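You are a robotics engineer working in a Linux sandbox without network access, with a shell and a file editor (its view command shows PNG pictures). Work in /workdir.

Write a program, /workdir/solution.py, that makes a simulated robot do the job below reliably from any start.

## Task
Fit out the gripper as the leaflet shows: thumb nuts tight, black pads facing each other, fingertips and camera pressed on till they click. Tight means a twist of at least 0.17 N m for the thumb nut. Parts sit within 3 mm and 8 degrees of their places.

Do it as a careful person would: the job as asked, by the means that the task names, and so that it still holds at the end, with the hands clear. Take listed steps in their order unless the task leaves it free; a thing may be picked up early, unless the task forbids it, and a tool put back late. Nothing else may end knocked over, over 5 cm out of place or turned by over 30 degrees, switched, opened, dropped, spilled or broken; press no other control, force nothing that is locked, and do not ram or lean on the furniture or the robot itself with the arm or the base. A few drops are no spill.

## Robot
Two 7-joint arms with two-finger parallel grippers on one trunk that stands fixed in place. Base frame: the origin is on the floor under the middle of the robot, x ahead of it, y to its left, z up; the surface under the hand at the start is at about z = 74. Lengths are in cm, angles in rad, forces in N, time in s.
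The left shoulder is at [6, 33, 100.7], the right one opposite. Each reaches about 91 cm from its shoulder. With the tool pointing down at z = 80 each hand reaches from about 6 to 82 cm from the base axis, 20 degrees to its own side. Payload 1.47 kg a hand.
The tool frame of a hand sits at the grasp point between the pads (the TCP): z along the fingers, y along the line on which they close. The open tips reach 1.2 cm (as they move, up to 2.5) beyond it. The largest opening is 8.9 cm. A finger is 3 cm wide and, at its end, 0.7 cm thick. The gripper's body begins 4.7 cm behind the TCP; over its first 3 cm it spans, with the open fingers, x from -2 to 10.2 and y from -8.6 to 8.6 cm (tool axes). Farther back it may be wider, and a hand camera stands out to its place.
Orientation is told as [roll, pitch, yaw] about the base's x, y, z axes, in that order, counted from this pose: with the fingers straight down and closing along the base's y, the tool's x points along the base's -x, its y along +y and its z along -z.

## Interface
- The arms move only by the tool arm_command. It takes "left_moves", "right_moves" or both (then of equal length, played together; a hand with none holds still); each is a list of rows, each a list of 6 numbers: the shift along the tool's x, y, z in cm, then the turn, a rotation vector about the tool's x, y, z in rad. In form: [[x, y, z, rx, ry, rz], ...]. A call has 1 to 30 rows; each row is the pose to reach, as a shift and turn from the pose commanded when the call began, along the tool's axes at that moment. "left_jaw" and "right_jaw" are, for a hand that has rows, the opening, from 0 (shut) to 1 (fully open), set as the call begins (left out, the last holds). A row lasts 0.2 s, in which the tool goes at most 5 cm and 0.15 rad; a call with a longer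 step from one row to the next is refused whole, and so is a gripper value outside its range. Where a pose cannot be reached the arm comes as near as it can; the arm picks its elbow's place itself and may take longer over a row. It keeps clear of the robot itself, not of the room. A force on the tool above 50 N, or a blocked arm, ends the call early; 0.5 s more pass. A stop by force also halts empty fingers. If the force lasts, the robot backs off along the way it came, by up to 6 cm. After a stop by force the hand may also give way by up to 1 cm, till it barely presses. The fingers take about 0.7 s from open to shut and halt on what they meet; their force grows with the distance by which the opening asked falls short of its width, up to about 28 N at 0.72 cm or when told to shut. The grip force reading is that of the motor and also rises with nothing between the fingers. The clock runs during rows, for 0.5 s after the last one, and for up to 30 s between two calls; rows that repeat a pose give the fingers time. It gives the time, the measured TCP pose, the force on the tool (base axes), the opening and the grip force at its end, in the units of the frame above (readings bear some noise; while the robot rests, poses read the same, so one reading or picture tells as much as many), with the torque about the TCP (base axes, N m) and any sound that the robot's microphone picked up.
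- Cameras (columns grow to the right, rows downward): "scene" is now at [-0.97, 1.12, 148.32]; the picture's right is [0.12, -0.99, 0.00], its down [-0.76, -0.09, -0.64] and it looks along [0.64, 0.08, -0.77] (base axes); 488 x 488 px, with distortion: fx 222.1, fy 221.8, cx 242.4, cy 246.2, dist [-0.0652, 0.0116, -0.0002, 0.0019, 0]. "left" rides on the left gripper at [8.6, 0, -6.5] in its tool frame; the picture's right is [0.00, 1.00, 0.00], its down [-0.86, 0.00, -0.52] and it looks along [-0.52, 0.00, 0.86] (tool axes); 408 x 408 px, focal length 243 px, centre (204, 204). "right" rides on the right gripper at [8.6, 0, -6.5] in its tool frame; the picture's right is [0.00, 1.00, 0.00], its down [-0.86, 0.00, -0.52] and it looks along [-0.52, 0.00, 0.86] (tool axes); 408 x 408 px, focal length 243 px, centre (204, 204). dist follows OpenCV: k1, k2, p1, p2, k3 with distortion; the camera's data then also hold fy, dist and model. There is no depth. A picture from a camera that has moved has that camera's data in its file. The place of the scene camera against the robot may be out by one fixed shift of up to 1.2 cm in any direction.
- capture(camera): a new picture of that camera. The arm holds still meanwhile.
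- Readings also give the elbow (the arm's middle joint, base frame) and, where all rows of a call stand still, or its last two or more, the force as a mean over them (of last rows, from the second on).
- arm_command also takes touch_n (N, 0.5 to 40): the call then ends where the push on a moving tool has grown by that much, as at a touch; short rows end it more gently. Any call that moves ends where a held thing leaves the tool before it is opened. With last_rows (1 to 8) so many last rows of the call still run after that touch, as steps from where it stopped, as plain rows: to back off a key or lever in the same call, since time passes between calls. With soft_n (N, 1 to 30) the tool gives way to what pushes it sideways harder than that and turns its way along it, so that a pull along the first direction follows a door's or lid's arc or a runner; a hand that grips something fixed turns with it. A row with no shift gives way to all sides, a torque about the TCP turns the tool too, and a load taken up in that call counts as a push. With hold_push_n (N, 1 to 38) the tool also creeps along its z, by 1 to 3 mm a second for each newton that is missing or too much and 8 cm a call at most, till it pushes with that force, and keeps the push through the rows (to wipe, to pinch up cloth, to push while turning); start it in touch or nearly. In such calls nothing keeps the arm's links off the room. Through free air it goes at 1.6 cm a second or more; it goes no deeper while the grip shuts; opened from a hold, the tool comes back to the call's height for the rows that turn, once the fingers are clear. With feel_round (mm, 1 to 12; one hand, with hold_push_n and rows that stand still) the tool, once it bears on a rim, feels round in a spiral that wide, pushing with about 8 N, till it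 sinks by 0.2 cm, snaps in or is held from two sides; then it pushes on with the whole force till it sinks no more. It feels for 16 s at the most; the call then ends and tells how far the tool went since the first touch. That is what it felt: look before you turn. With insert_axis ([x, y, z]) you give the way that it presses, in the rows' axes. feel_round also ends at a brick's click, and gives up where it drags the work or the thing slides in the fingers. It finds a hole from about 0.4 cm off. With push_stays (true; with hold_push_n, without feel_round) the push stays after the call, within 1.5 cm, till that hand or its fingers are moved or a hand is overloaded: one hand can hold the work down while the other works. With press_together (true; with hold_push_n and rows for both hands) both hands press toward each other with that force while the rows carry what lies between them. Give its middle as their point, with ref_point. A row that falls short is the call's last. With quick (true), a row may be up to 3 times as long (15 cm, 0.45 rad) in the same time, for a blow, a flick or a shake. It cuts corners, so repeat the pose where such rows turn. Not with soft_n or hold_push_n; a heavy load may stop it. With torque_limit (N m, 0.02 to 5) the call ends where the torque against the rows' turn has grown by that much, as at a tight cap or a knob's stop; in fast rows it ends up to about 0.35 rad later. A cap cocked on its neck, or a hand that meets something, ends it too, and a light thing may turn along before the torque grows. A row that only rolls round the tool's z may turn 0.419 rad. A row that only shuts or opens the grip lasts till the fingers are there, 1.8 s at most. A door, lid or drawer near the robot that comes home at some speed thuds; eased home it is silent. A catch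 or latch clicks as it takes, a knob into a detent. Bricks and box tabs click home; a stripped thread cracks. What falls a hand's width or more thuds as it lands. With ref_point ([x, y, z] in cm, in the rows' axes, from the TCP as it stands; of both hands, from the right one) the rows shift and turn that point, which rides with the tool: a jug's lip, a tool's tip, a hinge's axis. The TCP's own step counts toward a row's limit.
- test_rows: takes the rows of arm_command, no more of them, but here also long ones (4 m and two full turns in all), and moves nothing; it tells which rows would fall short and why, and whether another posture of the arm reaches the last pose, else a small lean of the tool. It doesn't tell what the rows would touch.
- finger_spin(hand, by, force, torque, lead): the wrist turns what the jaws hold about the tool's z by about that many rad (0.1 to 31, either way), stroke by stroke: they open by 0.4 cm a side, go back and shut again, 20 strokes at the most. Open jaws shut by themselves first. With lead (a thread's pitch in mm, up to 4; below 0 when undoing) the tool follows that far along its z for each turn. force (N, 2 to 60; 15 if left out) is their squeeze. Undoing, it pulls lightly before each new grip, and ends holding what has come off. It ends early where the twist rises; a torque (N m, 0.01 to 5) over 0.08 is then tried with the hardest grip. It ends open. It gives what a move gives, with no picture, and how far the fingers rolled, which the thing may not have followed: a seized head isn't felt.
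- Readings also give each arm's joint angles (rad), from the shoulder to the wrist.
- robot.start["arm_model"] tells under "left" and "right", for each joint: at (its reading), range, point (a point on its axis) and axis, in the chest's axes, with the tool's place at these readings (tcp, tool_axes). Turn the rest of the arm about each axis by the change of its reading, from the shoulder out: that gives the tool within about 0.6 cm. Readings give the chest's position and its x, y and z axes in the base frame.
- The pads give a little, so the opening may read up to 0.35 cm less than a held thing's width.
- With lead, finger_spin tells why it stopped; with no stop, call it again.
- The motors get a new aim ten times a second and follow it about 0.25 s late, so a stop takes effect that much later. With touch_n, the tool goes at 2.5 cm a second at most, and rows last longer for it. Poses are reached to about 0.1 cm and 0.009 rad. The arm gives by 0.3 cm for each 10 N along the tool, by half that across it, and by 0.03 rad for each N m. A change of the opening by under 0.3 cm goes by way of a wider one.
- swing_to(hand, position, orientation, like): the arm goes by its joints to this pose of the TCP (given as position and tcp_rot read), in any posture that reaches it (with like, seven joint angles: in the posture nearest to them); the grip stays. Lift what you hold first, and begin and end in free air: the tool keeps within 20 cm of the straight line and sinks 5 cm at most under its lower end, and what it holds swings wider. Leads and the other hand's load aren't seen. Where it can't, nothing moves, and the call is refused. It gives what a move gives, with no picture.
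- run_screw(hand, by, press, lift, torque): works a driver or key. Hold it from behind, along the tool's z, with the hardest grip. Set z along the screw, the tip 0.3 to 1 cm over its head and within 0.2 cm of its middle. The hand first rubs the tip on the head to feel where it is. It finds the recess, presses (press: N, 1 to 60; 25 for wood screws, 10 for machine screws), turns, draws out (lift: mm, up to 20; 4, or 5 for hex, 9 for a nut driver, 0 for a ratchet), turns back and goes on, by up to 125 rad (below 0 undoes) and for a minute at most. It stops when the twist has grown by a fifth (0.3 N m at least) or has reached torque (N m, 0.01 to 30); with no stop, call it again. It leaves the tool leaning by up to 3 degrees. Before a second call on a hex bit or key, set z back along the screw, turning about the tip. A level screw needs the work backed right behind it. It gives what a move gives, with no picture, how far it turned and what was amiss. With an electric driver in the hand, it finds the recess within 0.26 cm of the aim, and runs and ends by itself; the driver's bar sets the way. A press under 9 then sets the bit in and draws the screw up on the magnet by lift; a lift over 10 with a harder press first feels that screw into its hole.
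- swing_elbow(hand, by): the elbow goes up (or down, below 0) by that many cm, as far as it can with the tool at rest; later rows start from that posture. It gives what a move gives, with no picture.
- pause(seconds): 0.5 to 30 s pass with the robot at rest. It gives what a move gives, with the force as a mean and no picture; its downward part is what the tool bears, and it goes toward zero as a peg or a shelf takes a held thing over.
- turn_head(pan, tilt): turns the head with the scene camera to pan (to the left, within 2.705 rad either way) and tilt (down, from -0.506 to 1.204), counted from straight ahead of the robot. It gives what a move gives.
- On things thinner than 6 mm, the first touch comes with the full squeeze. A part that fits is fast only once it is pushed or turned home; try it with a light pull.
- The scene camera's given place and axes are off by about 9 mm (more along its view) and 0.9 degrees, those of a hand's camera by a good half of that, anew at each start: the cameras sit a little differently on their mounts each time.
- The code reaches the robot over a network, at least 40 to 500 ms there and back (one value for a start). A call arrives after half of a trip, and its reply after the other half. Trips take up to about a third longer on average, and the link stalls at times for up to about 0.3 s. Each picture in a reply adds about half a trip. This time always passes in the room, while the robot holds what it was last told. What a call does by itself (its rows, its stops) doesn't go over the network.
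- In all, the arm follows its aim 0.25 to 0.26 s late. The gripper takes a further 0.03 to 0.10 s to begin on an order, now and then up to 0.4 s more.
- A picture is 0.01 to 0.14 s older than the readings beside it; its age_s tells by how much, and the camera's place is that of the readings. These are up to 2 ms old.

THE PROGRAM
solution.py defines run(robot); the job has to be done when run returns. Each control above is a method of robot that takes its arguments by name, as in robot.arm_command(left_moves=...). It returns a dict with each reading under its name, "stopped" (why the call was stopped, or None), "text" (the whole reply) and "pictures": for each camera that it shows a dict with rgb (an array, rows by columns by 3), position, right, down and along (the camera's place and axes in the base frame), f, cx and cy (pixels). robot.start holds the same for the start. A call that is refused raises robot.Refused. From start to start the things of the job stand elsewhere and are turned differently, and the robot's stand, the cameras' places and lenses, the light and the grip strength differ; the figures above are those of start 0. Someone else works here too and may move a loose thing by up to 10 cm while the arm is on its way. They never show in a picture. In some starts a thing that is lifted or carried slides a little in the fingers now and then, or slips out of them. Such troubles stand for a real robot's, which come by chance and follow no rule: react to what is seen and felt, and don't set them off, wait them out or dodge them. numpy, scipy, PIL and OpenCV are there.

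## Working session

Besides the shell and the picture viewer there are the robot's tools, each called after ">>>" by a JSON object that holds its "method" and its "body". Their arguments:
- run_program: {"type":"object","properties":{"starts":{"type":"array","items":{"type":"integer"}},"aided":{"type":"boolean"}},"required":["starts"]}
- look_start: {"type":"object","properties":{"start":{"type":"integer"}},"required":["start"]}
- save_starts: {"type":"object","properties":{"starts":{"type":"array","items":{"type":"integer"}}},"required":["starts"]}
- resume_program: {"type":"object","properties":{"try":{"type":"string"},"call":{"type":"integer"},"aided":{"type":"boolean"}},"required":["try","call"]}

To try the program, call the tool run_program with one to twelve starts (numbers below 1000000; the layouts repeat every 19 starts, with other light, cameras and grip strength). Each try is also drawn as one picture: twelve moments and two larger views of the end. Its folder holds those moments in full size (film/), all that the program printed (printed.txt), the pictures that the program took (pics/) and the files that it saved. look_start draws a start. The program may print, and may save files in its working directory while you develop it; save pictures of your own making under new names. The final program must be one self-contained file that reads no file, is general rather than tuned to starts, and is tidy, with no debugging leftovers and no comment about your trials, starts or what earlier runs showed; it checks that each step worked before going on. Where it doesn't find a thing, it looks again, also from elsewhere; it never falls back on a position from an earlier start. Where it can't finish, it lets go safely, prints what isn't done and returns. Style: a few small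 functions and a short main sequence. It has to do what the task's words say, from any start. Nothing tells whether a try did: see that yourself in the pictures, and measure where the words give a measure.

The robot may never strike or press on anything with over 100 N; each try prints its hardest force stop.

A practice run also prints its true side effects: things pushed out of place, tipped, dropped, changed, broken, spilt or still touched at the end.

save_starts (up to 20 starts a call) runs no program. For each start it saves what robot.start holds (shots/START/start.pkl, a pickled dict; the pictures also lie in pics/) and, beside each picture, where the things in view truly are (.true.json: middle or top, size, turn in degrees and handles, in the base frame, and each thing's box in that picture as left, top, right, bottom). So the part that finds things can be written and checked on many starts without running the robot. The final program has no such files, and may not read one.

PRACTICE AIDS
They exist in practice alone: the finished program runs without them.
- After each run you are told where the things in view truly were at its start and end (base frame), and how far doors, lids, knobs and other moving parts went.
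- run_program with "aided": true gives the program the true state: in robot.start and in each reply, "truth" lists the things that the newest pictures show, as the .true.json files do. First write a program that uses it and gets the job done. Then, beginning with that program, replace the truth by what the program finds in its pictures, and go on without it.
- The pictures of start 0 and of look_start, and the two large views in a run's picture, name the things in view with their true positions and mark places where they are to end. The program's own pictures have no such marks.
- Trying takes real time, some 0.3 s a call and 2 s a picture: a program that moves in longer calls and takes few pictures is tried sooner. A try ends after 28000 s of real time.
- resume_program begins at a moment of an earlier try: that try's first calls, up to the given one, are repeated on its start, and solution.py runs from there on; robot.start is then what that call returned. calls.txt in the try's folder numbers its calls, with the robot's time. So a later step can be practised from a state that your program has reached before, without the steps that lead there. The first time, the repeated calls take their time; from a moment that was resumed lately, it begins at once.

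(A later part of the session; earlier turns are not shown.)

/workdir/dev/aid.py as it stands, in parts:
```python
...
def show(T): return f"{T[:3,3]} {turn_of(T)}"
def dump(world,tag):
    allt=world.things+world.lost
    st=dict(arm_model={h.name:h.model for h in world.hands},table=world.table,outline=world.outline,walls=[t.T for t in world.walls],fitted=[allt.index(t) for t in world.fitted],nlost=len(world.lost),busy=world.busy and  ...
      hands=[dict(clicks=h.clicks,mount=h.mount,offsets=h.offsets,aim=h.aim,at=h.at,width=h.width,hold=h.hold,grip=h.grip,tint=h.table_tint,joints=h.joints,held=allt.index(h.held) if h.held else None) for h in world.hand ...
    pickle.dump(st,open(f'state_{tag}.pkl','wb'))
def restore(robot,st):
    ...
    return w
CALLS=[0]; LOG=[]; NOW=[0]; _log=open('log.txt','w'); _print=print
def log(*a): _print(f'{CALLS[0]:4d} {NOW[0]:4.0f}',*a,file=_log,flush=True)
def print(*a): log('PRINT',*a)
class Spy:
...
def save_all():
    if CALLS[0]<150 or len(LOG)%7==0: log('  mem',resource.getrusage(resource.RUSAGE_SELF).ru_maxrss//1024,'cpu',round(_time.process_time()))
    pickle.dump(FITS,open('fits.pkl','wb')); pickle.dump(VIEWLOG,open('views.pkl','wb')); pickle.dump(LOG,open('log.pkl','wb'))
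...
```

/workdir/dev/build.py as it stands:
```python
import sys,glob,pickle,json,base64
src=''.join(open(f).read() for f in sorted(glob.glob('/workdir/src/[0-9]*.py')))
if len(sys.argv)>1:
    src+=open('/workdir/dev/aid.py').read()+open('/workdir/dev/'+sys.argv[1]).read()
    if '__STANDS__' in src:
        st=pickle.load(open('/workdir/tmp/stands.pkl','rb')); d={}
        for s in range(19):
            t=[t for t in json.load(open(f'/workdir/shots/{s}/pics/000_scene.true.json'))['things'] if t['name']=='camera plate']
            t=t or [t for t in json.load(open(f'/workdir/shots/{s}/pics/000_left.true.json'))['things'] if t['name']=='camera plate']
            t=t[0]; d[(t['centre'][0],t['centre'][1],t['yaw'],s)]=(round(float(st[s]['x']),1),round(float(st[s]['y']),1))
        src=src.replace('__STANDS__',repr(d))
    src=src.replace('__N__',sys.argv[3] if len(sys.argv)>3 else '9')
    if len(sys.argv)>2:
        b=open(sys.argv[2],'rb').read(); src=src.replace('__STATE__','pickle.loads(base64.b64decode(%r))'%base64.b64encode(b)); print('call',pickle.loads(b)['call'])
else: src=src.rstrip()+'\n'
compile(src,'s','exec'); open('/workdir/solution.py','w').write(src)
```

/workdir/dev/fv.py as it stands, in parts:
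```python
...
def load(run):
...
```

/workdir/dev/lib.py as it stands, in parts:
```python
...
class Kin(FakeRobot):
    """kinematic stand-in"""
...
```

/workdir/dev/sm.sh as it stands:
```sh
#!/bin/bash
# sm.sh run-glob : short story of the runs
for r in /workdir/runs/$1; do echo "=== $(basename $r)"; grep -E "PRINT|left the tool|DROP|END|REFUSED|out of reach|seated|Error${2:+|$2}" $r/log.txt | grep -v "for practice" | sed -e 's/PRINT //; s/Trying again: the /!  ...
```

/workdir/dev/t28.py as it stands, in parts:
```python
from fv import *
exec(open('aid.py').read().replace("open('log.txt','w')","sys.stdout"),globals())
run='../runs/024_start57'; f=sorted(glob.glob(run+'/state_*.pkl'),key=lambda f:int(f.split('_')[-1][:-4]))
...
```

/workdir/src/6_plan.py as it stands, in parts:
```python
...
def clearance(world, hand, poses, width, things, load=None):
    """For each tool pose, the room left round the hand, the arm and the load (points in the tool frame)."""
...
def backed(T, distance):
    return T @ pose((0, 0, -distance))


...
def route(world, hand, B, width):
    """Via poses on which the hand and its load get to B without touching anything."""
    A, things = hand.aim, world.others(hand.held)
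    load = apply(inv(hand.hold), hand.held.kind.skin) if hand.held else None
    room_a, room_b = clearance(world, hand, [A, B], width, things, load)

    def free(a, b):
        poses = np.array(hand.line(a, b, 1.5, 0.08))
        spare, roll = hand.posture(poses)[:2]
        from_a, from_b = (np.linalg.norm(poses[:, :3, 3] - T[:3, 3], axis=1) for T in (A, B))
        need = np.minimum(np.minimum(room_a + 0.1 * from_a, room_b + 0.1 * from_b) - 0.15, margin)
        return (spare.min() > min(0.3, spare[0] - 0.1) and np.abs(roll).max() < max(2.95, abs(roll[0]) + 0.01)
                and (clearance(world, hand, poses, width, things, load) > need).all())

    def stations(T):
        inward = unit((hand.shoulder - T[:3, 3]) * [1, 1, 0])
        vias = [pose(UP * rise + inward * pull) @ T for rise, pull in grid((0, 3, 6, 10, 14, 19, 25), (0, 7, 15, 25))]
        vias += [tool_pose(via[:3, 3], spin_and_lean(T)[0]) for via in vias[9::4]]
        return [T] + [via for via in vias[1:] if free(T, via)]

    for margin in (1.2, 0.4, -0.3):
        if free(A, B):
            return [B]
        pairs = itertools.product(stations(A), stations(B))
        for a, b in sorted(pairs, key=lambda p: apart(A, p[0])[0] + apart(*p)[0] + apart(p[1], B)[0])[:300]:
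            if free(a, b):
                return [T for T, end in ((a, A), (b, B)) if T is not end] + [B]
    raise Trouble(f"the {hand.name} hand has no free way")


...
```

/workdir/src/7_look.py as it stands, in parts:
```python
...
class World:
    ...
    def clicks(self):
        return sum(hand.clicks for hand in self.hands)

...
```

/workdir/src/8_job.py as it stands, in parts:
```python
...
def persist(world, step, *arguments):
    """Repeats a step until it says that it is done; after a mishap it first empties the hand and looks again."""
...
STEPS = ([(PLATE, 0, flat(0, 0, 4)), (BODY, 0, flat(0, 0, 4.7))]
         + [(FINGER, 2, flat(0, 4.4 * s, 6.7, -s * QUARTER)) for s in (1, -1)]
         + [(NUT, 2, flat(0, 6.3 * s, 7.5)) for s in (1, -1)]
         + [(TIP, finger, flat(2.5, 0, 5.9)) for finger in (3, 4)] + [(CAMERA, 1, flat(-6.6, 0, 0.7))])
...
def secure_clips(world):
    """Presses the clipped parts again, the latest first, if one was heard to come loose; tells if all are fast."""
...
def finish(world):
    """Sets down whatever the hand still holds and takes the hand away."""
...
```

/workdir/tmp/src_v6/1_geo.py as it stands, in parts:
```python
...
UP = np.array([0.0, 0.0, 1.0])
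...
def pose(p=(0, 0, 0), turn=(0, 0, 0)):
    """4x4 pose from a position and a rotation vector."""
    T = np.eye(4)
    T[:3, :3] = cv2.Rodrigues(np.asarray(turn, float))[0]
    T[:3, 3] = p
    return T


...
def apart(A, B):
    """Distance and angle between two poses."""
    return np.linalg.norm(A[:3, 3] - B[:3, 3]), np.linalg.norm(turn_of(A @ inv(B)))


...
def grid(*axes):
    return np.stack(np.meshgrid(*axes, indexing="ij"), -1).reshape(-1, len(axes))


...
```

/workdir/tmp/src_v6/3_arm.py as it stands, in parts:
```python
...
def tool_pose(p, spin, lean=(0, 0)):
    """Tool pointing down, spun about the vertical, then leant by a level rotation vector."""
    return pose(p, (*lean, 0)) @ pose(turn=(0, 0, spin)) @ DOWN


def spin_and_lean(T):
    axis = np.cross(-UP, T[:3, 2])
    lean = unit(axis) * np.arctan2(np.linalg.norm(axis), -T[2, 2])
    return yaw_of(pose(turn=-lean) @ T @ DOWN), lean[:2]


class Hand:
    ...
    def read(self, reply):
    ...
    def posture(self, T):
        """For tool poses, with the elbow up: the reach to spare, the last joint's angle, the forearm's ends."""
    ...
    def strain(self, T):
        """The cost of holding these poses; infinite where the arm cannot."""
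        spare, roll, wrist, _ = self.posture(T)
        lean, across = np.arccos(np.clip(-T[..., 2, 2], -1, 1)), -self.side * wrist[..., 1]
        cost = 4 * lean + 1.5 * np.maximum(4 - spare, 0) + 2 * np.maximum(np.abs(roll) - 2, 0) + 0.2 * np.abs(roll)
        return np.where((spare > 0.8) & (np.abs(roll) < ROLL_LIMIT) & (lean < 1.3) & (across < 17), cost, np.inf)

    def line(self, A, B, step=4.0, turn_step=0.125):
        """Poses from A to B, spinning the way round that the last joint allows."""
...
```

```bash
cd /workdir; for s in 90 91 92 93 94 95; do W=170 dev/sm.sh 034_start$s 'heard|tight'; done
```

```text
=== 034_start90
 89 168 shift fingertip
 180 291 seated
 181 292 shift gripper body
 218 345 arm_co: row 8 (left hand): the held thing left the tool; F [-1.0, -1.0, 0.0] Tz 0.0 w 2.97
 218 345 ! left hand was stopped on its way
 219 346 ! gripper body slipped out of the fingers
 271 432 seated
 537 892 tight True
 541 898 seated
 740 1263 tight True
 744 1268 seated
 764 1293 ! fingertip is not where it was
 808 1374 arm_co: heard: thud, thud F [0.2, -0.7, -0.4] Tz -0.02 w 0.98
 809 1375 swing_: stopped (left hand): the held thing left the tool; F [1.2, -0.1, 0.2] Tz 0.02 w 8.89
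 809 1375 ! left arm was stopped
 810 1376 ! fingertip slipped out of the fingers
 875 1512 arm_co: the left tool went since the first touch: [0.03, 0.03, -0.52] | heard: snap | row 2 (left hand): it sank and bears again, or is held from two sides; F [
 879 1517 seated
 880 1518 shift fingertip
 930 1589 ! fingertip sits badly in the fingers
1055 1814 arm_co: the left tool went since the first touch: [0.03, -0.02, -0.51] | heard: snap | row 2 (left hand): it sank and bears again, or is held from two sides; F 
1059 1819 seated
1084 1862 arm_co: the right tool went since the first touch: [-0.07, -0.02, -0.1] | heard: snap | row 2 (right hand): it sank and bears again, or is held from two sides; 
1088 1867 seated
1100 1881 END
=== 034_start91
 119 201 seated
 164 265 arm_co: row 7 (right hand): the held thing left the tool; F [-2.1, 3.5, 0.6] Tz -0.12 w 0.0
 164 265 ! right hand was stopped on its way
 165 266 ! gripper finger slipped out of the fingers
 221 356 seated
 222 358 shift gripper finger
 288 443 ! right hand has no free way
 317 538 seated
 448 822 tight True
 466 850 seated
 484 886 arm_co: row 4 (right hand): the held thing left the tool; F [0.9, 0.2, 0.0] Tz 0.03 w 0.3
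 491 895 ! thumb nut slipped out of the fingers
 718 1319 tight True
 722 1324 seated
 748 1366 arm_co: the left tool went since the first touch: [-0.07, 0.03, -0.58] | heard: snap | row 2 (left hand): it sank and bears again, or is held from two sides; F 
 752 1372 seated
 753 1372 shift fingertip
 823 1499 arm_co: the left tool went since the first touch: [0.06, 0.27, -1.48] | heard: snap | row 2 (left hand): it sank and bears again, or is held from two sides; F [
 827 1504 seated
 844 1540 arm_co: row 14 (right hand): the held thing left the tool; F [0.3, 0.2, -0.1] Tz 0.04 w 2.36
 844 1540 ! right hand was stopped on its way
 845 1541 ! wrist camera slipped out of the fingers
 888 1623 arm_co: row 1 (right hand): the held thing left the tool; F [0.3, 0.0, 0.0] Tz 0.03 w 2.35
 888 1623 ! right hand was stopped on its way
 889 1625 ! wrist camera slipped out of the fingers
 919 1676 shift wrist camera
 969 1765 arm_co: the right tool went since the first touch: [-0.33, 0.07, -0.92] | heard: snap | row 2 (right hand): it sank and bears again, or is held from two sides; 
 973 1770 seated
 982 1783 END
=== 034_start92
 115 210 seated
 336 612 tight True
 356 642 seated
 489 915 tight True
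 493 920 seated
 528 967 arm_co: the left tool went since the first touch: [-0.08, 0.02, -0.59] | heard: snap | row 2 (left hand): it sank and bears again, or is held from two sides; F [
 532 972 seated
 557 1008 arm_co: the left tool went since the first touch: [-0.03, 0.02, -0.54] | heard: snap | row 2 (left hand): it sank and bears again, or is held from two sides; F 
 561 1014 seated
 587 1056 arm_co: the left tool went since the first touch: [-0.31, 0.12, -0.89] | heard: snap | row 2 (left hand): it sank and bears again, or is held from two sides; F 
 591 1061 seated
 600 1074 END
=== 034_start93
 113 189 seated
 378 631 tight True
 382 636 seated
 528 954 tight True
 532 959 seated
 565 1008 arm_co: the left tool went since the first touch: [0.08, 0.02, -0.51] | heard: snap | row 2 (left hand): it sank and bears again, or is held from two sides; F [
 569 1013 seated
 570 1014 shift fingertip
 593 1043 ! fingertip did not come between the fingers
 618 1097 shift fingertip
 666 1165 ! fingertip sits badly in the fingers
 745 1288 arm_co: the left tool went since the first touch: [-0.01, 0.01, -0.56] | heard: snap | row 2 (left hand): it sank and bears again, or is held from two sides; F 
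 749 1293 seated
 782 1341 arm_co: heard: snap | row 5 (right hand): touch; F [0.5, 0.5, -0.4] Tz 0.02 w 4.38
 786 1346 seated
 796 1358 END
=== 034_start94
 134 256 seated
 199 344 shift gripper finger
 282 453 seated
 417 749 tight True
 421 754 seated
 547 1032 tight True
 551 1037 seated
 584 1080 arm_co: the left tool went since the first touch: [-0.08, 0.02, -0.61] | heard: snap | row 2 (left hand): it sank and bears again, or is held from two sides; F 
 588 1084 seated
 610 1113 arm_co: the left tool went since the first touch: [-0.05, 0.01, -0.53] | heard: snap | row 2 (left hand): it sank and bears again, or is held from two sides; F 
 614 1118 seated
 615 1119 shift wrist camera
 649 1172 ! wrist camera is not where it was
 695 1258 arm_co: row 9 (left hand): the held thing left the tool; F [1.2, 1.8, -0.2] Tz -0.04 w 2.39
 695 1258 ! left hand was stopped on its way
 696 1259 ! wrist camera slipped out of the fingers
 730 1322 shift wrist camera
 812 1448 arm_co: heard: snap | row 5 (left hand): touch; F [-1.9, 1.5, -1.1] Tz 0.03 w 4.38
 816 1453 seated
 825 1464 END
=== 034_start95
 92 165 shift camera plate
 151 250 seated
 181 286 shift gripper finger
 258 393 seated
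 472 761 tight True
 490 789 seated
 513 820 ! thumb nut sits badly in the fingers
 680 1162 tight True
 684 1166 seated
 716 1228 arm_co: the left tool went since the first touch: [-0.14, -0.27, -1.45] | heard: snap | row 2 (left hand): it sank and bears again, or is held from two sides; F
 720 1233 seated
 744 1264 arm_co: the left tool went since the first touch: [-0.06, 0.11, -1.3] | heard: snap | row 2 (left hand): it sank and bears again, or is held from two sides; F [
 748 1269 seated
 774 1313 arm_co: the left tool went since the first touch: [-0.21, 0.26, -0.89] | heard: snap | row 2 (left hand): it sank and bears again, or is held from two sides; F 
 778 1318 seated
 780 1321 END
```

View /workdir/runs/034_start91/film.png

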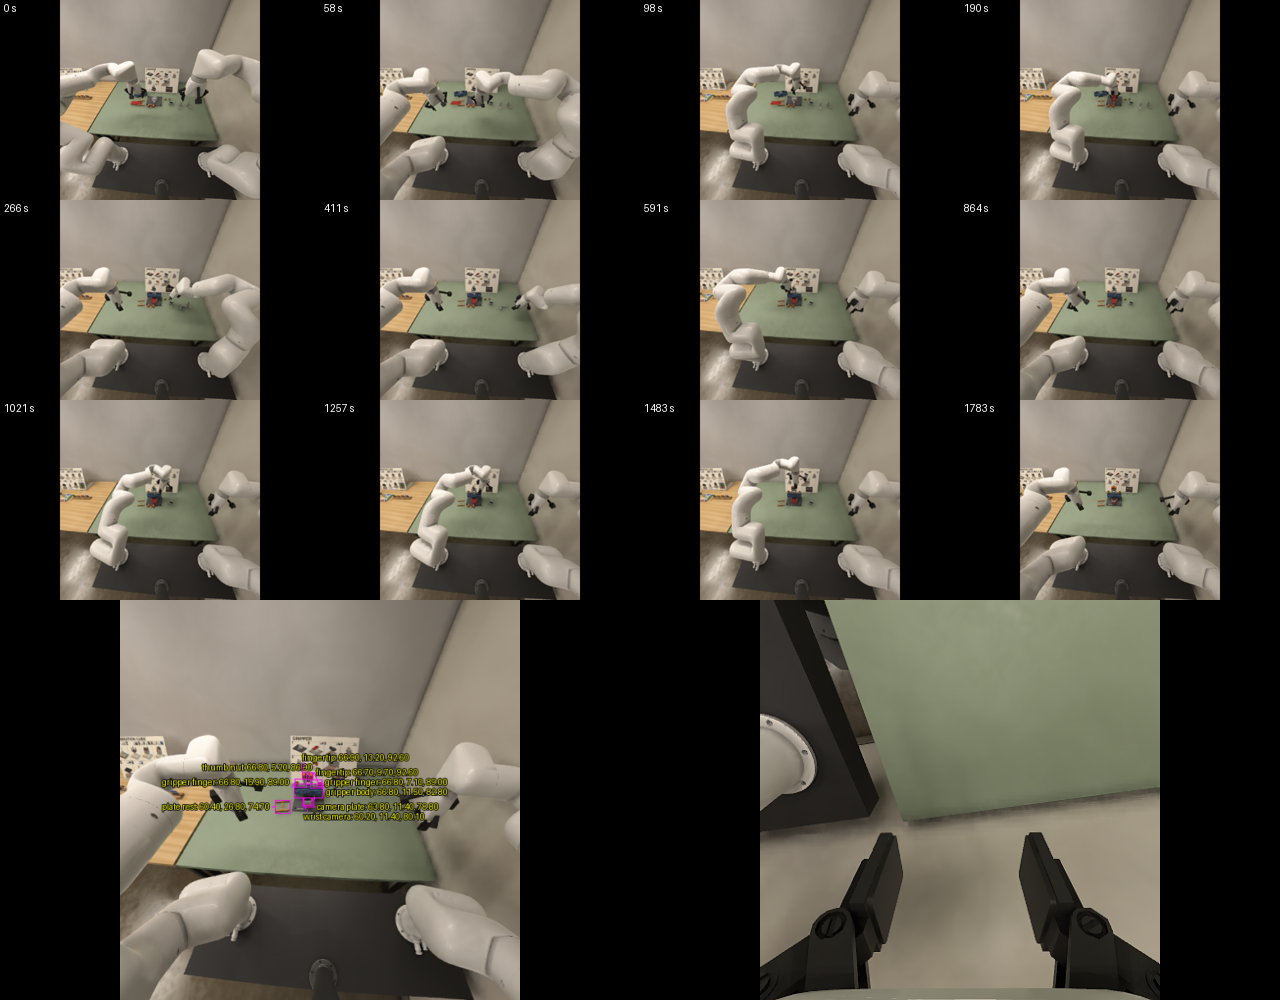

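```bash
cd /workdir; python3 - <<'E'
import glob,os,cv2,numpy as np
fs=sorted((f for f in glob.glob('runs/034_start91/pics/*.png')),key=lambda f:int(os.path.basename(f).split('_')[0]))
print([os.path.basename(f) for f in fs[-12:]])
sel=[f for f in fs if 'left' in f][-3:]+fs[-3:]
ims=[cv2.imread(f)[::-1,::-1] for f in sel]
cv2.imwrite('tmp/a.png',np.vstack([np.hstack(ims[:3]),np.hstack(ims[3:])]))
E
grep -n -B3 -A28 "^ 448" runs/034_start91/log.txt | cut -c1-190 | head -60
```

```text
['970_right.png', '976_right.png', '979_right.png', '985_right.png', '990_right.png', '999_right.png', '1007_right.png', '1013_right.png', '1016_right.png', '1025_right.png', '1028_right.png', '1035_right.png']
127- 348  584   inserted [-0.05  0.03  0.63] [ 0.004 -0.003  0.004]
128- 442  809    arm_co: row 7 (left hand): the torque grew by the amount asked;  F [2.5, 1.7, -0.1] Tz -0.1 w 2.34
129- 445  816    arm_co: row 9 (left hand): the torque grew by the amount asked;  F [0.4, 0.9, -0.8] Tz 0.06 w 2.37
130: 448  822    arm_co: row 9 (left hand): the torque grew by the amount asked;  F [0.6, 2.3, -0.1] Tz -0.01 w 2.35
131: 448  822   tight True
132: 448  822   let go F [ 0.6  2.3 -0.1] w 2.35
133- 452  827      seat #72 q=0.73 [66.81  17.802 85.983] [-0.016  0.016 -0.51 ]
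134- 452  827      seat #73 q=0.75 [66.819 17.786 86.05 ] [-0.015  0.018 -0.51 ]
135- 452  827      seat #74 q=0.22 [66.784 17.764 86.742] [-0.008  0.01  -0.51 ]
136- 452  827      seat #75 q=0.15 [66.766 17.734 87.199] [-0.001  0.008 -0.51 ]
137- 466  850      seat #76 q=0.78 [66.856 17.766 86.183] [-0.017  0.023 -0.51 ]
138- 466  850      seat #77 q=0.78 [66.852 17.763 86.199] [-0.015  0.022 -0.51 ]
139- 466  850      seat #78 q=0.77 [66.848 17.763 86.205] [-0.014  0.023 -0.51 ]
140- 466  850      seat #79 q=0.31 [66.841 17.78  87.104] [-0.009  0.015 -0.51 ]
141- 466  850   seated [66.714 17.73  86.207] [-0.    0.   -0.51]
142- 467  851 == state 6 thumb nut
143- 467  851  pick thumb nut cost 6.3 right w2.4+1.8 turn 0.8 from [67.3 -1.6 74.7] G[0.8 0.  3.1] pick -147/20 place -104/20 rest 0>0 to [66.9  5.1 86.9] z[0. 0. 1.]
144- 476  874    refit #80 1.16 [ 0.01 -0.    0.02] [ 0. -0. -0.]
145- 480  879    refit #81 1.01 [-0.02  0.02  0.02] [ 0. -0.  0.]
146- 480  879    refit #82 1.29 [-0.01  0.01  0.01] [ 0. -0.  0.]
147- 484  886    arm_co: row 4 (right hand): the held thing left the tool;  F [0.9, 0.2, 0.0] Tz 0.03 w 0.3
148- 491  895 PRINT Trying again: the thumb nut slipped out of the fingers
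149- 492  896 == state 6
150- 506  920   find thumb nut 3 fl 74.0 1.46 #83 [67.3 -1.1 74.7] rest 0 z[0. 0. 1.] x[ 1.    0.01 -0.  ]
151- 521  950   find thumb nut 6 fl 74.0 1.53 #84 [67.3 -1.1 74.7] rest 0 z[ 0. -0.  1.] x[-0.23 -0.97 -0.  ]
152- 522  952 == state 6 thumb nut
153- 522  952  pick thumb nut cost 9.0 left w2.4+1.8 turn 0.8 from [67.3 -1.1 74.7] G[1.1 0.  3. ] pick 47/10 place 76/10 rest 0>0 to [66.9  5.1 86.9] z[0. 0. 1.]
154- 537  986    refit #85 1.25 [ 0.01 -0.02  0.01] [-0. -0.  0.]
155- 540  988    refit #86 1.25 [-0.04 -0.01  0.01] [-0. -0. -0.]
156- 540  988    refit #87 1.41 [-0.04 -0.01  0.01] [-0. -0. -0.]
157- 549 1000    hold #88 q 0.85 0.85 moved [ 0.01  0.02 -0.03] [-0.     0.019  0.   ] w 2.42
158- 549 1000    support #89 q=0.24 [0.03 0.06 0.  ] [-0.     0.     0.009]
159- 552 1002    hold #90 q 0.83 0.83 moved [ 0.01 -0.   -0.01] [-0.001  0.003  0.   ] w 2.42
160- 552 1002    support #91 q=0.31 [0.05 0.04 0.  ] [-0.    0.   -0.01]
```

View /workdir/tmp/a.png

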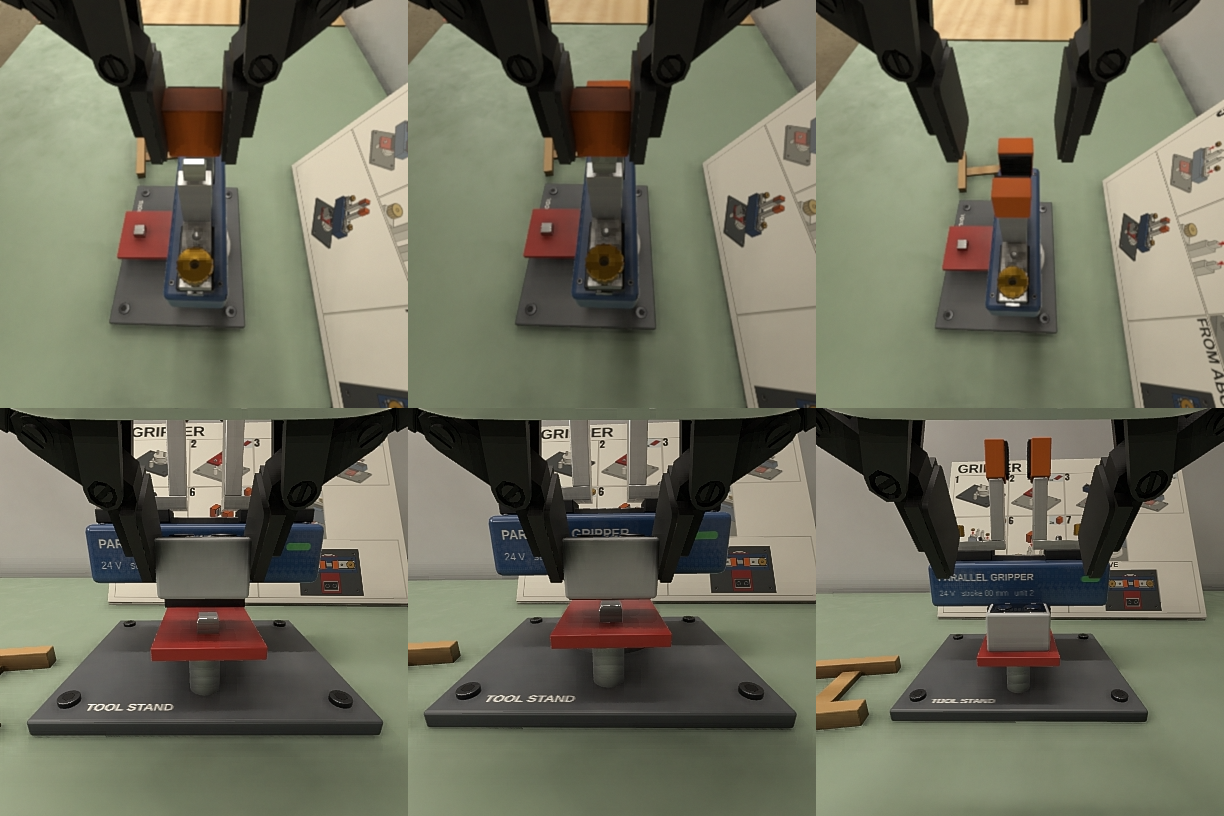

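```bash
cd /workdir; f(){ echo "== $1"; awk -v a=$2 -v b=$3 '$1>=a&&$1<=b' runs/$1/log.txt | grep -vE "seat #|== state|mem" | cut -c1-200; }; f 034_start93 570 700; f 034_start90 880 935;  f 034_start95 491 520; f 034_start91 222 300
```

```text
== 034_start93
 570 1014 PRINT shift fingertip
 570 1014  pick fingertip cost 6.1 right w1.9+1.8 turn 0.0 from [ 80.1 -17.9  75.4] G[ 0.2 -0.5  3.1] pick -166/20 place -40/20 rest 0>0 to [46.   8.  75.4] z[0. 0. 1.]
 584 1031    refit #95 0.83 [0.03 0.08 0.38] [-0.011  0.021 -0.012]
 587 1033    refit #96 1.00 [0.04 0.08 0.01] [ 0.     0.    -0.016]
 587 1033    refit #97 1.04 [0.02 0.07 0.01] [ 0.     0.    -0.022]
 590 1038   let go F [ 1.  -0.2 -0.8] w 0.02
 593 1043 PRINT Trying again: the fingertip did not come between the fingers
 606 1064   find fingertip 3 fl 74.0 1.07 #98 [ 81.4 -26.6  75.4] rest 0 z[-0. -0.  1.] x[ 0.45 -0.89 -0.  ]
 617 1093   find fingertip 6 fl 74.0 1.13 #99 [ 81.3 -26.6  75.4] rest 0 z[ 0. -0.  1.] x[ 0.45 -0.89 -0.  ]
 618 1097 PRINT shift fingertip
 618 1097  pick fingertip cost 6.0 right w1.9+1.8 turn 0.0 from [ 81.3 -26.6  75.4] G[ 0.2 -0.5  3.1] pick -153/20 place -40/20 rest 0>0 to [ 48.  -12.   75.4] z[0. 0. 1.]
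 621 1103    refit #100 0.86 [-0.04  0.11  0.5 ] [-0.03   0.061 -0.032]
 624 1106    refit #101 0.93 [0.02 0.08 0.02] [-0.    -0.    -0.031]
 624 1106    refit #102 1.11 [-0.01  0.14  0.23] [-0.006  0.051 -0.035]
 634 1122    hold #103 q 0.72 0.72 moved [0.11 0.02 0.09] [0.    0.01  0.003] w 1.83
 636 1125    arm_co: row 7 (right hand): touch;  F [-0.6, -0.4, 0.4] Tz 0.03 w 1.83
 637 1127   let go F [-0.4  0.4  0.4] w 1.83
 642 1132    refit #104 1.08 [ 0.03 -0.02 -0.  ] [-0.    -0.     0.005]
 643 1134  pick fingertip cost 1.6 left w2.6+1.8 turn 0 from [ 47.9 -12.1  75.4] G[-0.   0.   2.8] pick 50/0 place 90/0 rest 0>0 to [66.8  9.8 92.7] z[0. 0. 1.]
 655 1149    refit #105 1.09 [ 0.12 -0.03  0.  ] [0.   0.   0.01]
 658 1152    refit #106 1.11 [ 0.11 -0.04 -0.01] [ 0.    -0.    -0.001]
 658 1152    refit #107 1.21 [ 0.12 -0.03 -0.01] [ 0.    -0.     0.012]
 666 1165    hold #108 q 0.51 0.66 moved [ 0.24  0.   -0.11] [-0.009  0.306  0.004] w 2.61
 666 1165    support #109 q=0.78 [-0.06 -0.07 -0.  ] [ 0.     0.    -0.059]
 666 1165 PRINT Trying again: the fingertip sits badly in the fingers
 669 1167    hold #110 q 0.68 0.68 moved [-0.01  0.    0.01] [-0.002  0.     0.001] w 2.61
 675 1180    arm_co: row 9 (left hand): touch;  F [0.0, 0.3, 0.5] Tz -0.01 w 2.61
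 676 1181   let go F [ 0.4 -0.5  0. ] w 2.61
 696 1213   find fingertip 3 fl 74.0 0.99 #111 [ 48.  -12.1  75.4] rest 0 z[-0.  0.  1.] x[-0.78  0.62 -0.  ]
 696 1213   find fingertip 3 fl 74.9 0.00 None
 696 1213   find fingertip 3 fl 78.7 0.00 None
 696 1213   find fingertip 3 fl 85.4 0.00 None
 696 1213   find fingertip 3 fl 87.0 0.00 None
 696 1213   find fingertip 3 fl 91.5 0.00 None
== 034_start90
 880 1518 PRINT shift fingertip
 880 1518  pick fingertip cost 10.8 left w1.9+1.8 turn 0.0 from [57.7  9.6 75.4] G[ 0.2 -1.7  3.4] pick 71/60 place 140/30 rest 2>0 to [48.  12.  75.5] z[0. 0. 1.]
 884 1524    refit #132 1.10 [-0.01  0.01  0.01] [0.    0.    0.006]
 893 1537    refit #133 1.04 [-0.04  0.07 -0.  ] [ 0.     0.    -0.001]
 893 1537    refit #134 1.19 [-0.06  0.01 -0.  ] [ 0.     0.    -0.005]
 906 1555    hold #135 q 0.82 0.82 moved [-0.03  0.   -0.01] [-0.001  0.009 -0.004] w 1.85
 908 1559    arm_co: row 7 (left hand): touch;  F [-0.5, 0.3, -0.8] Tz -0.02 w 1.85
 909 1560   let go F [0.1 0.8 1. ] w 1.85
 914 1566    refit #136 1.17 [-0.02  0.06 -0.02] [ 0.     0.    -0.001]
 915 1567  pick fingertip cost 8.6 left w2.6+1.8 turn 0 from [47.9 12.1 75.5] G[0.9 0.  3.4] pick -130/30 place -90/30 rest 0>0 to [71.8  4.8 92.8] z[0. 0. 1.]
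 919 1573    refit #137 0.84 [ 0.16 -0.01  0.02] [-0.    -0.    -0.017]
 922 1576    refit #138 0.82 [0.18 0.03 0.02] [-0.    -0.     0.008]
 922 1576    refit #139 0.86 [ 0.18 -0.    0.02] [-0.    -0.    -0.021]
 930 1589    hold #140 q 0.52 0.76 moved [ 0.04 -0.   -0.05] [ 0.001  0.362 -0.001] w 2.6
 930 1589    support #141 q=0.00 [0. 0. 0.] [-0.  0.  0.]
 930 1589 PRINT Trying again: the fingertip sits badly in the fingers
 933 1591    hold #142 q 0.75 0.75 moved [ 0.01  0.   -0.01] [ 0.001  0.    -0.001] w 2.6
== 034_start95
 491  790  pick thumb nut cost 6.3 right w2.4+1.8 turn 0.8 from [ 69.9 -28.9  74.8] G[0.8 0.  3.1] pick 179/20 place -104/20 rest 0>0 to [66.9  5.2 86.9] z[ 0. -0.  1.]
 496  800    refit #82 1.20 [ 0.01 -0.02 -0.01] [-0. -0. -0.]
 499  802    refit #83 0.97 [-0.01 -0.05 -0.01] [-0. -0. -0.]
 499  802    refit #84 1.32 [-0.   -0.03 -0.01] [-0. -0.  0.]
 510  818    hold #85 q 0.59 0.69 moved [ 0.32  0.04 -0.2 ] [0.004 0.094 0.005] w 2.4
 510  818    support #86 q=0.85 [-0.01  0.07 -0.01] [ 0.     0.    -0.037]
 513  820    hold #87 q 0.57 0.65 moved [ 0.76  0.02 -0.57] [0.002 0.126 0.001] w 2.4
 513  820    support #88 q=0.77 [ 0.02  0.01 -0.01] [ 0.  0. -0.]
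 513  820 PRINT Trying again: the thumb nut sits badly in the fingers
 516  822    hold #89 q 0.45 0.67 moved [ 0.01 -0.05 -0.03] [-0.008 -0.041 -0.001] w 2.4
 520  831    arm_co: row 6 (right hand): touch;  F [0.0, 0.7, 0.5] Tz -0.02 w 2.4
== 034_start91
 222  358 PRINT shift gripper finger
 222  358  pick gripper finger cost 11.0 right w1.2+1.8 turn 0.0 from [ 55.1 -22.1  75.1] G[2.5 2.  5.7] pick 73/30 place -180/60 rest 1>0 to [40.  12.  77.7] z[0. 0. 1.]
 263  408    refit #49 1.32 [-0.    0.03  0.  ] [-0.    -0.    -0.002]
 271  416    refit #50 1.30 [-0.07  0.04 -0.01] [-0.    -0.     0.003]
 271  416    refit #51 1.39 [-0.06 -0.01  0.01] [-0. -0.  0.]
 279  431    hold #52 q 0.73 0.73 moved [ 0.03  0.03 -0.03] [-0.    -0.008  0.002] w 1.2
 281  435    arm_co: row 8 (right hand): touch;  F [-0.5, 0.6, -0.4] Tz 0.0 w 1.2
 282  436   let go F [ 0.2 -1.5 -0.2] w 1.2
 287  442    refit #53 1.37 [ 0.06 -0.24  0.  ] [ 0.   -0.   -0.01]
 288  443  pick gripper finger cost 2.2 left w1.2+1.8 turn 0 from [40.1 11.8 77.7] G[2.5 0.  6.4] pick 180/0 place -180/0 rest 0>0 to [66.8  7.1 89.1] z[0. 0. 1.]
 288  443 PRINT Trying again: the right hand has no free way
 289  462  pick gripper finger cost 4.6 left w2.2+1.8 turn 0 from [40.1 11.8 77.7] G[2.5 0.  4. ] pick 90/0 place 90/0 rest 0>0 to [66.8  7.1 89.1] z[0. 0. 1.]
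 289  462 PRINT Trying again: the right hand has no free way
 290  483  pick gripper finger cost 5.1 left w2.2+1.8 turn 0 from [40.1 11.8 77.7] G[2.5 0.  4. ] pick -90/0 place -90/0 rest 0>0 to [66.8  7.1 89.1] z[0. 0. 1.]
 290  483 PRINT Trying again: the right hand has no free way
 291  504  pick gripper finger cost 6.7 right w1.2+1.8 turn 0 from [40.1 11.8 77.7] G[2.5 0.9 6.2] pick 180/30 place -180/30 rest 0>0 to [66.8  7.1 89.1] z[0. 0. 1.]
 295  509    refit #54 1.46 [ 0.04  0.02 -0.  ] [ 0.     0.    -0.001]
 298  512    refit #55 1.40 [ 0.03 -0.01 -0.01] [-0.     0.     0.002]
 298  512    refit #56 1.50 [ 0.04  0.01 -0.  ] [0. 0. 0.]
```

```bash
cd /workdir/dev; cat > t29.py <<'E'
from lib import *
exec(open('aid.py').read().replace("open('log.txt','w')","sys.stdout"),globals())
st=pickle.load(open(sys.argv[1],'rb')); R=Kin(0); R.start['arm_model']=st['arm_model']; w=restore(R,st); h=w.busy
j=[s['joints'] for s in st['hands']][w.hands.index(h)]; h.joints=j; h.roll=h.side*j[6]
A=h.aim; _print(h.name,show(A),A[:3,2],'roll',h.roll,h.posture(A)[:2],spin_and_lean(A),j)
B=tool_pose(h.home,np.pi+np.clip(h.roll,-2.2,2.2)); _print('B',h.posture(B)[:2])
_print(clearance(w,h,[A,B],h.width,w.things))
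poses=np.array(h.line(A,B,1.5,.08)); sp,ro=h.posture(poses)[:2]; _print(sp.round(1),ro.round(2),clearance(w,h,poses,h.width,w.things).round(1),sep='\n')
t0=time.time()
try: _print([show(v) for v in route(w,h,B,h.width)])
except Trouble as e: _print(e)
_print(time.time()-t0)
E
python3 t29.py ../runs/034_start91/state_288.pkl; grep -c "no free way" ../runs/0[23]*/log.txt | grep -v ":0"
```

```text
right [32.409 14.445 82.962] [-2.712 -0.005 -1.578] [ 0.869  0.005 -0.494] roll -2.459 (np.float64(17.301235858670232), np.float64(-2.0779721840633814)) (np.float64(-3.1376724212456324), array([ 0.007, -1.054])) [ 1.466  0.475 -0.084  2.082 -1.379  1.021  2.459]
B (np.float64(9.67432256186207), np.float64(-2.2))
[3. 3.]
[15.9 14.6 13.3 12.  10.8  9.5  8.4  7.2  6.2  5.1  4.1  3.2  2.4  1.7  1.   0.5  0.  -0.3 -0.5 -0.5 -0.5 -0.3 -0.1  0.3  0.8  1.4  2.1  2.8  3.7  4.5  5.5  6.5  7.5  8.6  9.7]
[-2.12 -2.16 -2.2  -2.23 -2.25 -2.28 -2.29 -2.31 -2.31 -2.32 -2.31 -2.31 -2.3  -2.29 -2.27 -2.26 -2.24 -2.22 -2.21 -2.19 -2.18 -2.17 -2.16 -2.15 -2.15 -2.14 -2.14 -2.14 -2.14 -2.15 -2.15 -2.16 -2.17
 -2.18 -2.2 ]
[ 3.   3.   3.   3.   3.   3.   3.   3.   3.   3.   3.   2.3  0.8 -0.5 -1.8 -2.9 -3.8 -4.7 -5.3 -5.7 -5.9 -6.  -5.8 -5.4 -4.9 -4.2 -3.4 -2.5 -1.5 -0.6  0.4  1.3  2.1  2.8  3. ]
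the right hand has no free way
19.503438472747803
../runs/024_start62/log.txt:12
../runs/024_start63/log.txt:1
../runs/034_start91/log.txt:3
```

```bash
cd /workdir; python3 - <<'E'
def sub(f,a,b):
    s=open(f).read(); assert s.count(a)==1,(f,a,s.count(a)); open(f,'w').write(s.replace(a,b))
sub('src/6_plan.py','''        vias = [pose(UP * rise + inward * pull) @ T for rise, pull in grid((0, 3, 6, 10, 14, 19, 25), (0, 7, 15, 25))]
        vias += [tool_pose(via[:3, 3], spin_and_lean(T)[0]) for via in vias[9::4]]
''','''        steps = grid((0, 3, 6, 10, 14, 19, 25), (0, 7, 15, 25, -11))
        vias = [pose(UP * rise + inward * pull) @ T for rise, pull in steps]
        vias += [tool_pose(via[:3, 3], spin_and_lean(T)[0]) for via in vias[11::5] + vias[14::10]]
''')
sub('src/6_plan.py','''        pairs = itertools.product(stations(A), stations(B))
        for a, b in sorted(pairs, key=lambda p: apart(A, p[0])[0] + apart(*p)[0] + apart(p[1], B)[0])[:300]:
''','''        pairs = sorted(itertools.product(stations(A), stations(B)),
                       key=lambda p: apart(A, p[0])[0] + apart(*p)[0] + apart(p[1], B)[0])
        for a, b in pairs[:200] + pairs[200::5]:
''')
E
cd dev; python3 t29.py ../runs/034_start91/state_288.pkl | tail -2; grep -B3 "no free way" ../runs/024_start6[23]/log.txt | cut -c1-220 | head -30
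```

```text
['[29.004  8.329 88.962] [3.142 0.006 0.   ]', '[ 46. -33. 102.] [ 1.425 -2.8   -0.   ]', '[ 35. -33. 102.] [ 1.425 -2.8   -0.   ]']
2.932133436203003
../runs/024_start62/log.txt- 601 1154   seated [66.721 17.772 86.178] [0.    0.    1.842]
../runs/024_start62/log.txt- 602 1155 == state 6 thumb nut
../runs/024_start62/log.txt- 602 1155  pick thumb nut cost 8.1 right w2.4+0.9 turn 1.2 from [ 46.5 -28.   74.8] G[0.8 0.  3.1] pick 139/20 place -89/20
../runs/024_start62/log.txt: 603 1165 PRINT Trying again: the right hand has no free way
../runs/024_start62/log.txt- 604 1167 == state 6 thumb nut
../runs/024_start62/log.txt- 604 1167  pick thumb nut cost 7.1 right w2.4+0.9 turn 1.2 from [ 46.5 -28.   74.8] G[0.8 0.  3.1] pick 139/20 place -89/20
../runs/024_start62/log.txt: 604 1167 PRINT Trying again: the right hand has no free way
../runs/024_start62/log.txt- 605 1175 == state 6 thumb nut
../runs/024_start62/log.txt- 605 1175  pick thumb nut cost 7.1 right w2.4+0.9 turn 1.2 from [ 46.5 -28.   74.8] G[0.8 0.  3.1] pick 139/20 place -89/20
../runs/024_start62/log.txt: 605 1175 PRINT Trying again: the right hand has no free way
../runs/024_start62/log.txt- 606 1182 == state 6 thumb nut
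../runs/024_start62/log.txt- 606 1182  pick thumb nut cost 7.1 right w2.4+0.9 turn 1.2 from [ 46.5 -28.   74.8] G[0.8 0.  3.1] pick 139/20 place -89/20
../runs/024_start62/log.txt: 606 1182 PRINT Trying again: the right hand has no free way
../runs/024_start62/log.txt- 607 1190 == state 6 thumb nut
../runs/024_start62/log.txt- 607 1190  pick thumb nut cost 7.1 right w2.4+0.9 turn 1.2 from [ 46.5 -28.   74.8] G[0.8 0.  3.1] pick 139/20 place -89/20
../runs/024_start62/log.txt: 607 1190 PRINT Trying again: the right hand has no free way
../runs/024_start62/log.txt- 608 1197 == state 6 thumb nut
../runs/024_start62/log.txt- 608 1197  pick thumb nut cost 7.1 right w2.4+0.9 turn 1.2 from [ 46.5 -28.   74.8] G[0.8 0.  3.1] pick 139/20 place -89/20
../runs/024_start62/log.txt: 608 1197 PRINT Trying again: the right hand has no free way
../runs/024_start62/log.txt- 609 1204 == state 6 thumb nut
../runs/024_start62/log.txt- 609 1204  pick thumb nut cost 7.1 right w2.4+0.9 turn 1.2 from [ 46.5 -28.   74.8] G[0.8 0.  3.1] pick 139/20 place -89/20
../runs/024_start62/log.txt: 609 1204 PRINT Trying again: the right hand has no free way
../runs/024_start62/log.txt- 610 1212 == state 6 thumb nut
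../runs/024_start62/log.txt- 610 1212  pick thumb nut cost 7.1 right w2.4+0.9 turn 1.2 from [ 46.5 -28.   74.8] G[0.8 0.  3.1] pick 139/20 place -89/20
../runs/024_start62/log.txt: 610 1212 PRINT Trying again: the right hand has no free way
../runs/024_start62/log.txt- 611 1219 == state 6 thumb nut
../runs/024_start62/log.txt- 611 1219  pick thumb nut cost 7.1 right w2.4+0.9 turn 1.2 from [ 46.5 -28.   74.8] G[0.8 0.  3.1] pick 139/20 place -89/20
../runs/024_start62/log.txt: 611 1219 PRINT Trying again: the right hand has no free way
../runs/024_start62/log.txt- 612 1228 == state 6 thumb nut
../runs/024_start62/log.txt- 612 1228  pick thumb nut cost 7.1 right w2.4+0.9 turn 1.2 from [ 46.5 -28.   74.8] G[0.8 0.  3.1] pick 139/20 place -89/20
```

```bash
cd /workdir/dev; cat > t30.py <<'E'
from lib import *
exec(open('aid.py').read().replace("open('log.txt','w')","sys.stdout"),globals())
st=pickle.load(open('../runs/034_start91/state_%s.pkl'%sys.argv[2],'rb')); R=Kin(0); R.start['arm_model']=st['arm_model']; w=restore(R,st)
rng=np.random.default_rng(int(sys.argv[1])); n=bad=0; t00=time.time()
while time.time()-t00<200:
    h=w.hands[rng.integers(2)]; a=rng.uniform(0,6.3); l=rng.uniform(0,1.25)
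    T=tool_pose((rng.uniform(34,88),rng.uniform(-42,42),74+rng.uniform(3,6)),rng.uniform(0,6.3),l*np.array([np.cos(a),np.sin(a)]))
    way=np.array([T,backed(T,6.5)])
    if not np.isfinite(h.strain(way)).all() or clearance(w,h,way,4,w.things).min()<0: continue
    A=way[1]; h.aim=A; h.roll=float(h.posture(A)[1]); n+=1; t0=time.time()
    B=tool_pose(h.home,np.pi+np.clip(h.roll,-2.2,2.2))
    try: route(w,h,B,4)
    except Trouble: bad+=1; _print('fail',h.name,A[:3,3].round(0),A[:3,2].round(2),'roll %.1f spare %.1f'%(h.roll,h.posture(A)[0]),clearance(w,h,[A,B],4,w.things).round(1),'%.0fs'%(time.time()-t0))
_print(n,bad)
E
ls ../runs/034_start91/state_9*; export OMP_NUM_THREADS=1 OPENBLAS_NUM_THREADS=1; python3 t30.py 1 288 > ../tmp/p0.txt 2>&1 & python3 t30.py 2 919 > ../tmp/p1.txt 2>&1; wait; cat ../tmp/p0.txt ../tmp/p1.txt
```

```text
../runs/034_start91/state_919.pkl
../runs/034_start91/state_947.pkl
fail right [ 59. -39.  80.] [ 0.85 -0.35 -0.38] roll -2.1 spare 2.2 [2.7 3. ] 3s
fail left [61. 34. 81.] [ 0.93 -0.2  -0.32] roll -2.4 spare 2.8 [3. 3.] 2s
fail left [49. 22. 83.] [ 0.89  0.07 -0.44] roll 1.3 spare 1.0 [1.5 3. ] 2s
684 3
625 0
```

```bash
cd /workdir; ls runs/034_start92/state_5*; cat > dev/x4.py <<'E'
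ST=__STATE__
def run(robot):
    world=restore(Spy(robot,ST),ST)
    try:
        kind,support,seat=STEPS[-1]; persist(world, fit_part, kind, world.fitted[support], seat)
        world.hands[0].clicks-=1
        log('secure',secure_clips(world),world.clicks())
    except (Trouble,Stuck) as t: print('Stopped',t)
    finally: save_all()
    finish(world)
E
python3 dev/build.py x4.py runs/034_start92/state_562.pkl
```

```text
runs/034_start92/state_533.pkl
runs/034_start92/state_562.pkl
call 562
```

>>> {"method": "resume_program", "body": {"try": "034_start92", "call": 562}}

```text
start 92: the program ran to its end; ended at 1129 s after 69 calls; force stops 0; side effects: none; picture: runs/035_start92/film.png
truly, at the start (base frame, cm): camera plate middle [51.1, 20.2, 74.8], turned -178.0 degrees; gripper body middle [68.9, 30.3, 78.1], turned -160.0 degrees; gripper finger middle [71.6, -13.0, 77.6], turned 95.0 degrees; gripper finger middle [57.3, -29.8, 77.6], turned -76.0 degrees; thumb nut middle [56.0, 6.6, 74.7], turned 111.0 degrees; fingertip middle [46.8, -24.1, 75.4], turned 157.0 degrees; thumb nut middle [64.7, -13.5, 74.7], turned -42.0 degrees; fingertip middle [52.9, -7.4, 75.4], turned 24.0 degrees; wrist camera middle [44.7, -12.2, 75.4], turned -38.0 degrees; plate rest middle [58.8, 18.5, 74.7], turned -90.0 degrees
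truly, at the end (base frame, cm): camera plate middle [63.8, 1.4, 78.8], turned -89.0 degrees; gripper body middle [66.8, 1.5, 82.8], turned 90.0 degrees; gripper finger middle [66.9, 5.9, 89.0], turned 89.0 degrees; gripper finger middle [66.8, -3.0, 89.0], turned -92.0 degrees; thumb nut middle [66.9, 7.8, 86.9], turned 58.0 degrees; fingertip middle [66.9, -0.3, 92.6], turned -92.0 degrees; thumb nut middle [66.8, -4.8, 86.9], turned 18.0 degrees; fingertip middle [66.8, 3.3, 92.6], turned 89.0 degrees; wrist camera middle [60.2, 1.4, 80.1], turned -89.0 degrees; plate rest middle [58.8, 18.5, 74.7], turned -90.0 degrees
```

```bash
cd /workdir; grep -vE "seat #|== state|mem" runs/035_start92/log.txt | cut -c1-220
```

```text
 563 1016  pick wrist camera cost 4.9 left w4.4+1.8 turn 0 from [ 44.7 -12.2  75.4] G[0.2 0.  2.9] pick 52/10 place -0/10 rest 0>0 to [60.2  1.5 80.1] z[-0.  0.  1.]
 567 1033    refit #0 1.28 [-0.02 -0.01  0.03] [-0. -0. -0.]
 570 1036    refit #1 1.19 [-0.02 -0.01  0.03] [-0.    -0.     0.002]
 570 1036    refit #2 1.36 [-0.02 -0.01  0.03] [-0.    -0.     0.001]
 579 1048    hold #3 q 0.93 0.93 moved [ 0.08 -0.   -0.07] [-0.001 -0.007  0.002] w 4.39
 579 1048    support #4 q=0.89 [ 0.02 -0.02 -0.01] [ 0.    -0.     0.017]
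 582 1050    hold #5 q 0.94 0.94 moved [ 0. -0. -0.] [ 0.001 -0.001  0.001] w 4.39
 582 1050    support #6 q=0.89 [ 0.   -0.   -0.01] [ 0.    -0.    -0.001]
 584 1052    arm_co: row 3 (left hand): touch;  F [-0.4, 0.0, -0.6] Tz -0.01 w 4.39
 585 1056    arm_co: the left tool went since the first touch: [-0.33, 0.21, -0.89] | heard: snap | row 2 (left hand): it sank and bears again, or is held from two sides;  F [-0.6, -0.2, -0.2] Tz -0.08 w 4.39
 585 1056   inserted [-0.17  0.16  0.07] [-0.001 -0.009 -0.002]
 585 1056   let go F [-0.6 -0.2 -0.2] w 4.39
 589 1061   seated [60.243  1.365 78.682] [ 0.    -0.    -3.126]
 589 1061  pick wrist camera cost 6.1 left w4.4+1.8 turn 0.0 from [60.2  1.4 80.1] G[0.2 0.  2.9] pick 1/10 place 1/10 rest 0>0 to [60.2  1.4 80.1] z[-0.  0.  1.]
 594 1074    refit #11 0.70 [-0.17  0.15  0.05] [-0.003  0.008 -0.002]
 597 1076    refit #12 0.85 [-0.19  0.13  0.11] [-0.001 -0.004 -0.004]
 597 1076    refit #13 0.81 [-0.19  0.14  0.1 ] [ 0.001 -0.002 -0.   ]
 601 1082    arm_co: row 4 (left hand): touch;  F [-0.2, -0.1, 0.3] Tz 0.08 w 4.41
 601 1082   let go F [-0.2 -0.1  0.3] w 4.41
 602 1083    arm_co: heard: pop F [-0.7, -0.1, 0.7] Tz -0.02 w 6.23
 603 1086  pick fingertip cost 4.1 left w2.6+1.8 turn 0.0 from [66.9 -0.3 92.7] G[0.3 0.  2.7] pick 88/20 place 88/20 rest 0>0 to [66.9 -0.3 92.7] z[-0.  0.  1.]
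 608 1094    refit #14 0.70 [ 0.01  0.05 -0.36] [ 0.011 -0.006 -0.012]
 611 1098    refit #15 0.77 [ 0.03 -0.03 -0.17] [-0.005 -0.012 -0.008]
 611 1098    refit #16 0.77 [ 0.03 -0.02 -0.19] [-0.002 -0.011 -0.012]
 615 1105    arm_co: row 6 (left hand): touch;  F [-2.1, 0.7, 0.5] Tz 0.0 w 2.6
 615 1105   let go F [-2.1  0.7  0.5] w 2.6
 617 1109  pick fingertip cost 2.3 left w2.6+1.8 turn 0.0 from [66.8  3.3 92.7] G[-0.2  0.   2.8] pick 89/10 place 89/10 rest 0>0 to [66.8  3.3 92.7] z[-0.  0.  1.]
 621 1112    refit #17 0.82 [-0.1  -0.04 -0.46] [-0.011  0.024  0.002]
 624 1115    refit #18 0.77 [-0.03 -0.04 -0.22] [-0.006  0.001  0.011]
 624 1115    refit #19 0.93 [-0.04 -0.06 -0.18] [-0.005  0.003  0.007]
 628 1121    arm_co: row 6 (left hand): touch;  F [-1.7, 0.1, -0.3] Tz -0.01 w 2.59
 628 1121   let go F [-1.7  0.1 -0.3] w 2.59
 630 1126 secure False 1
```

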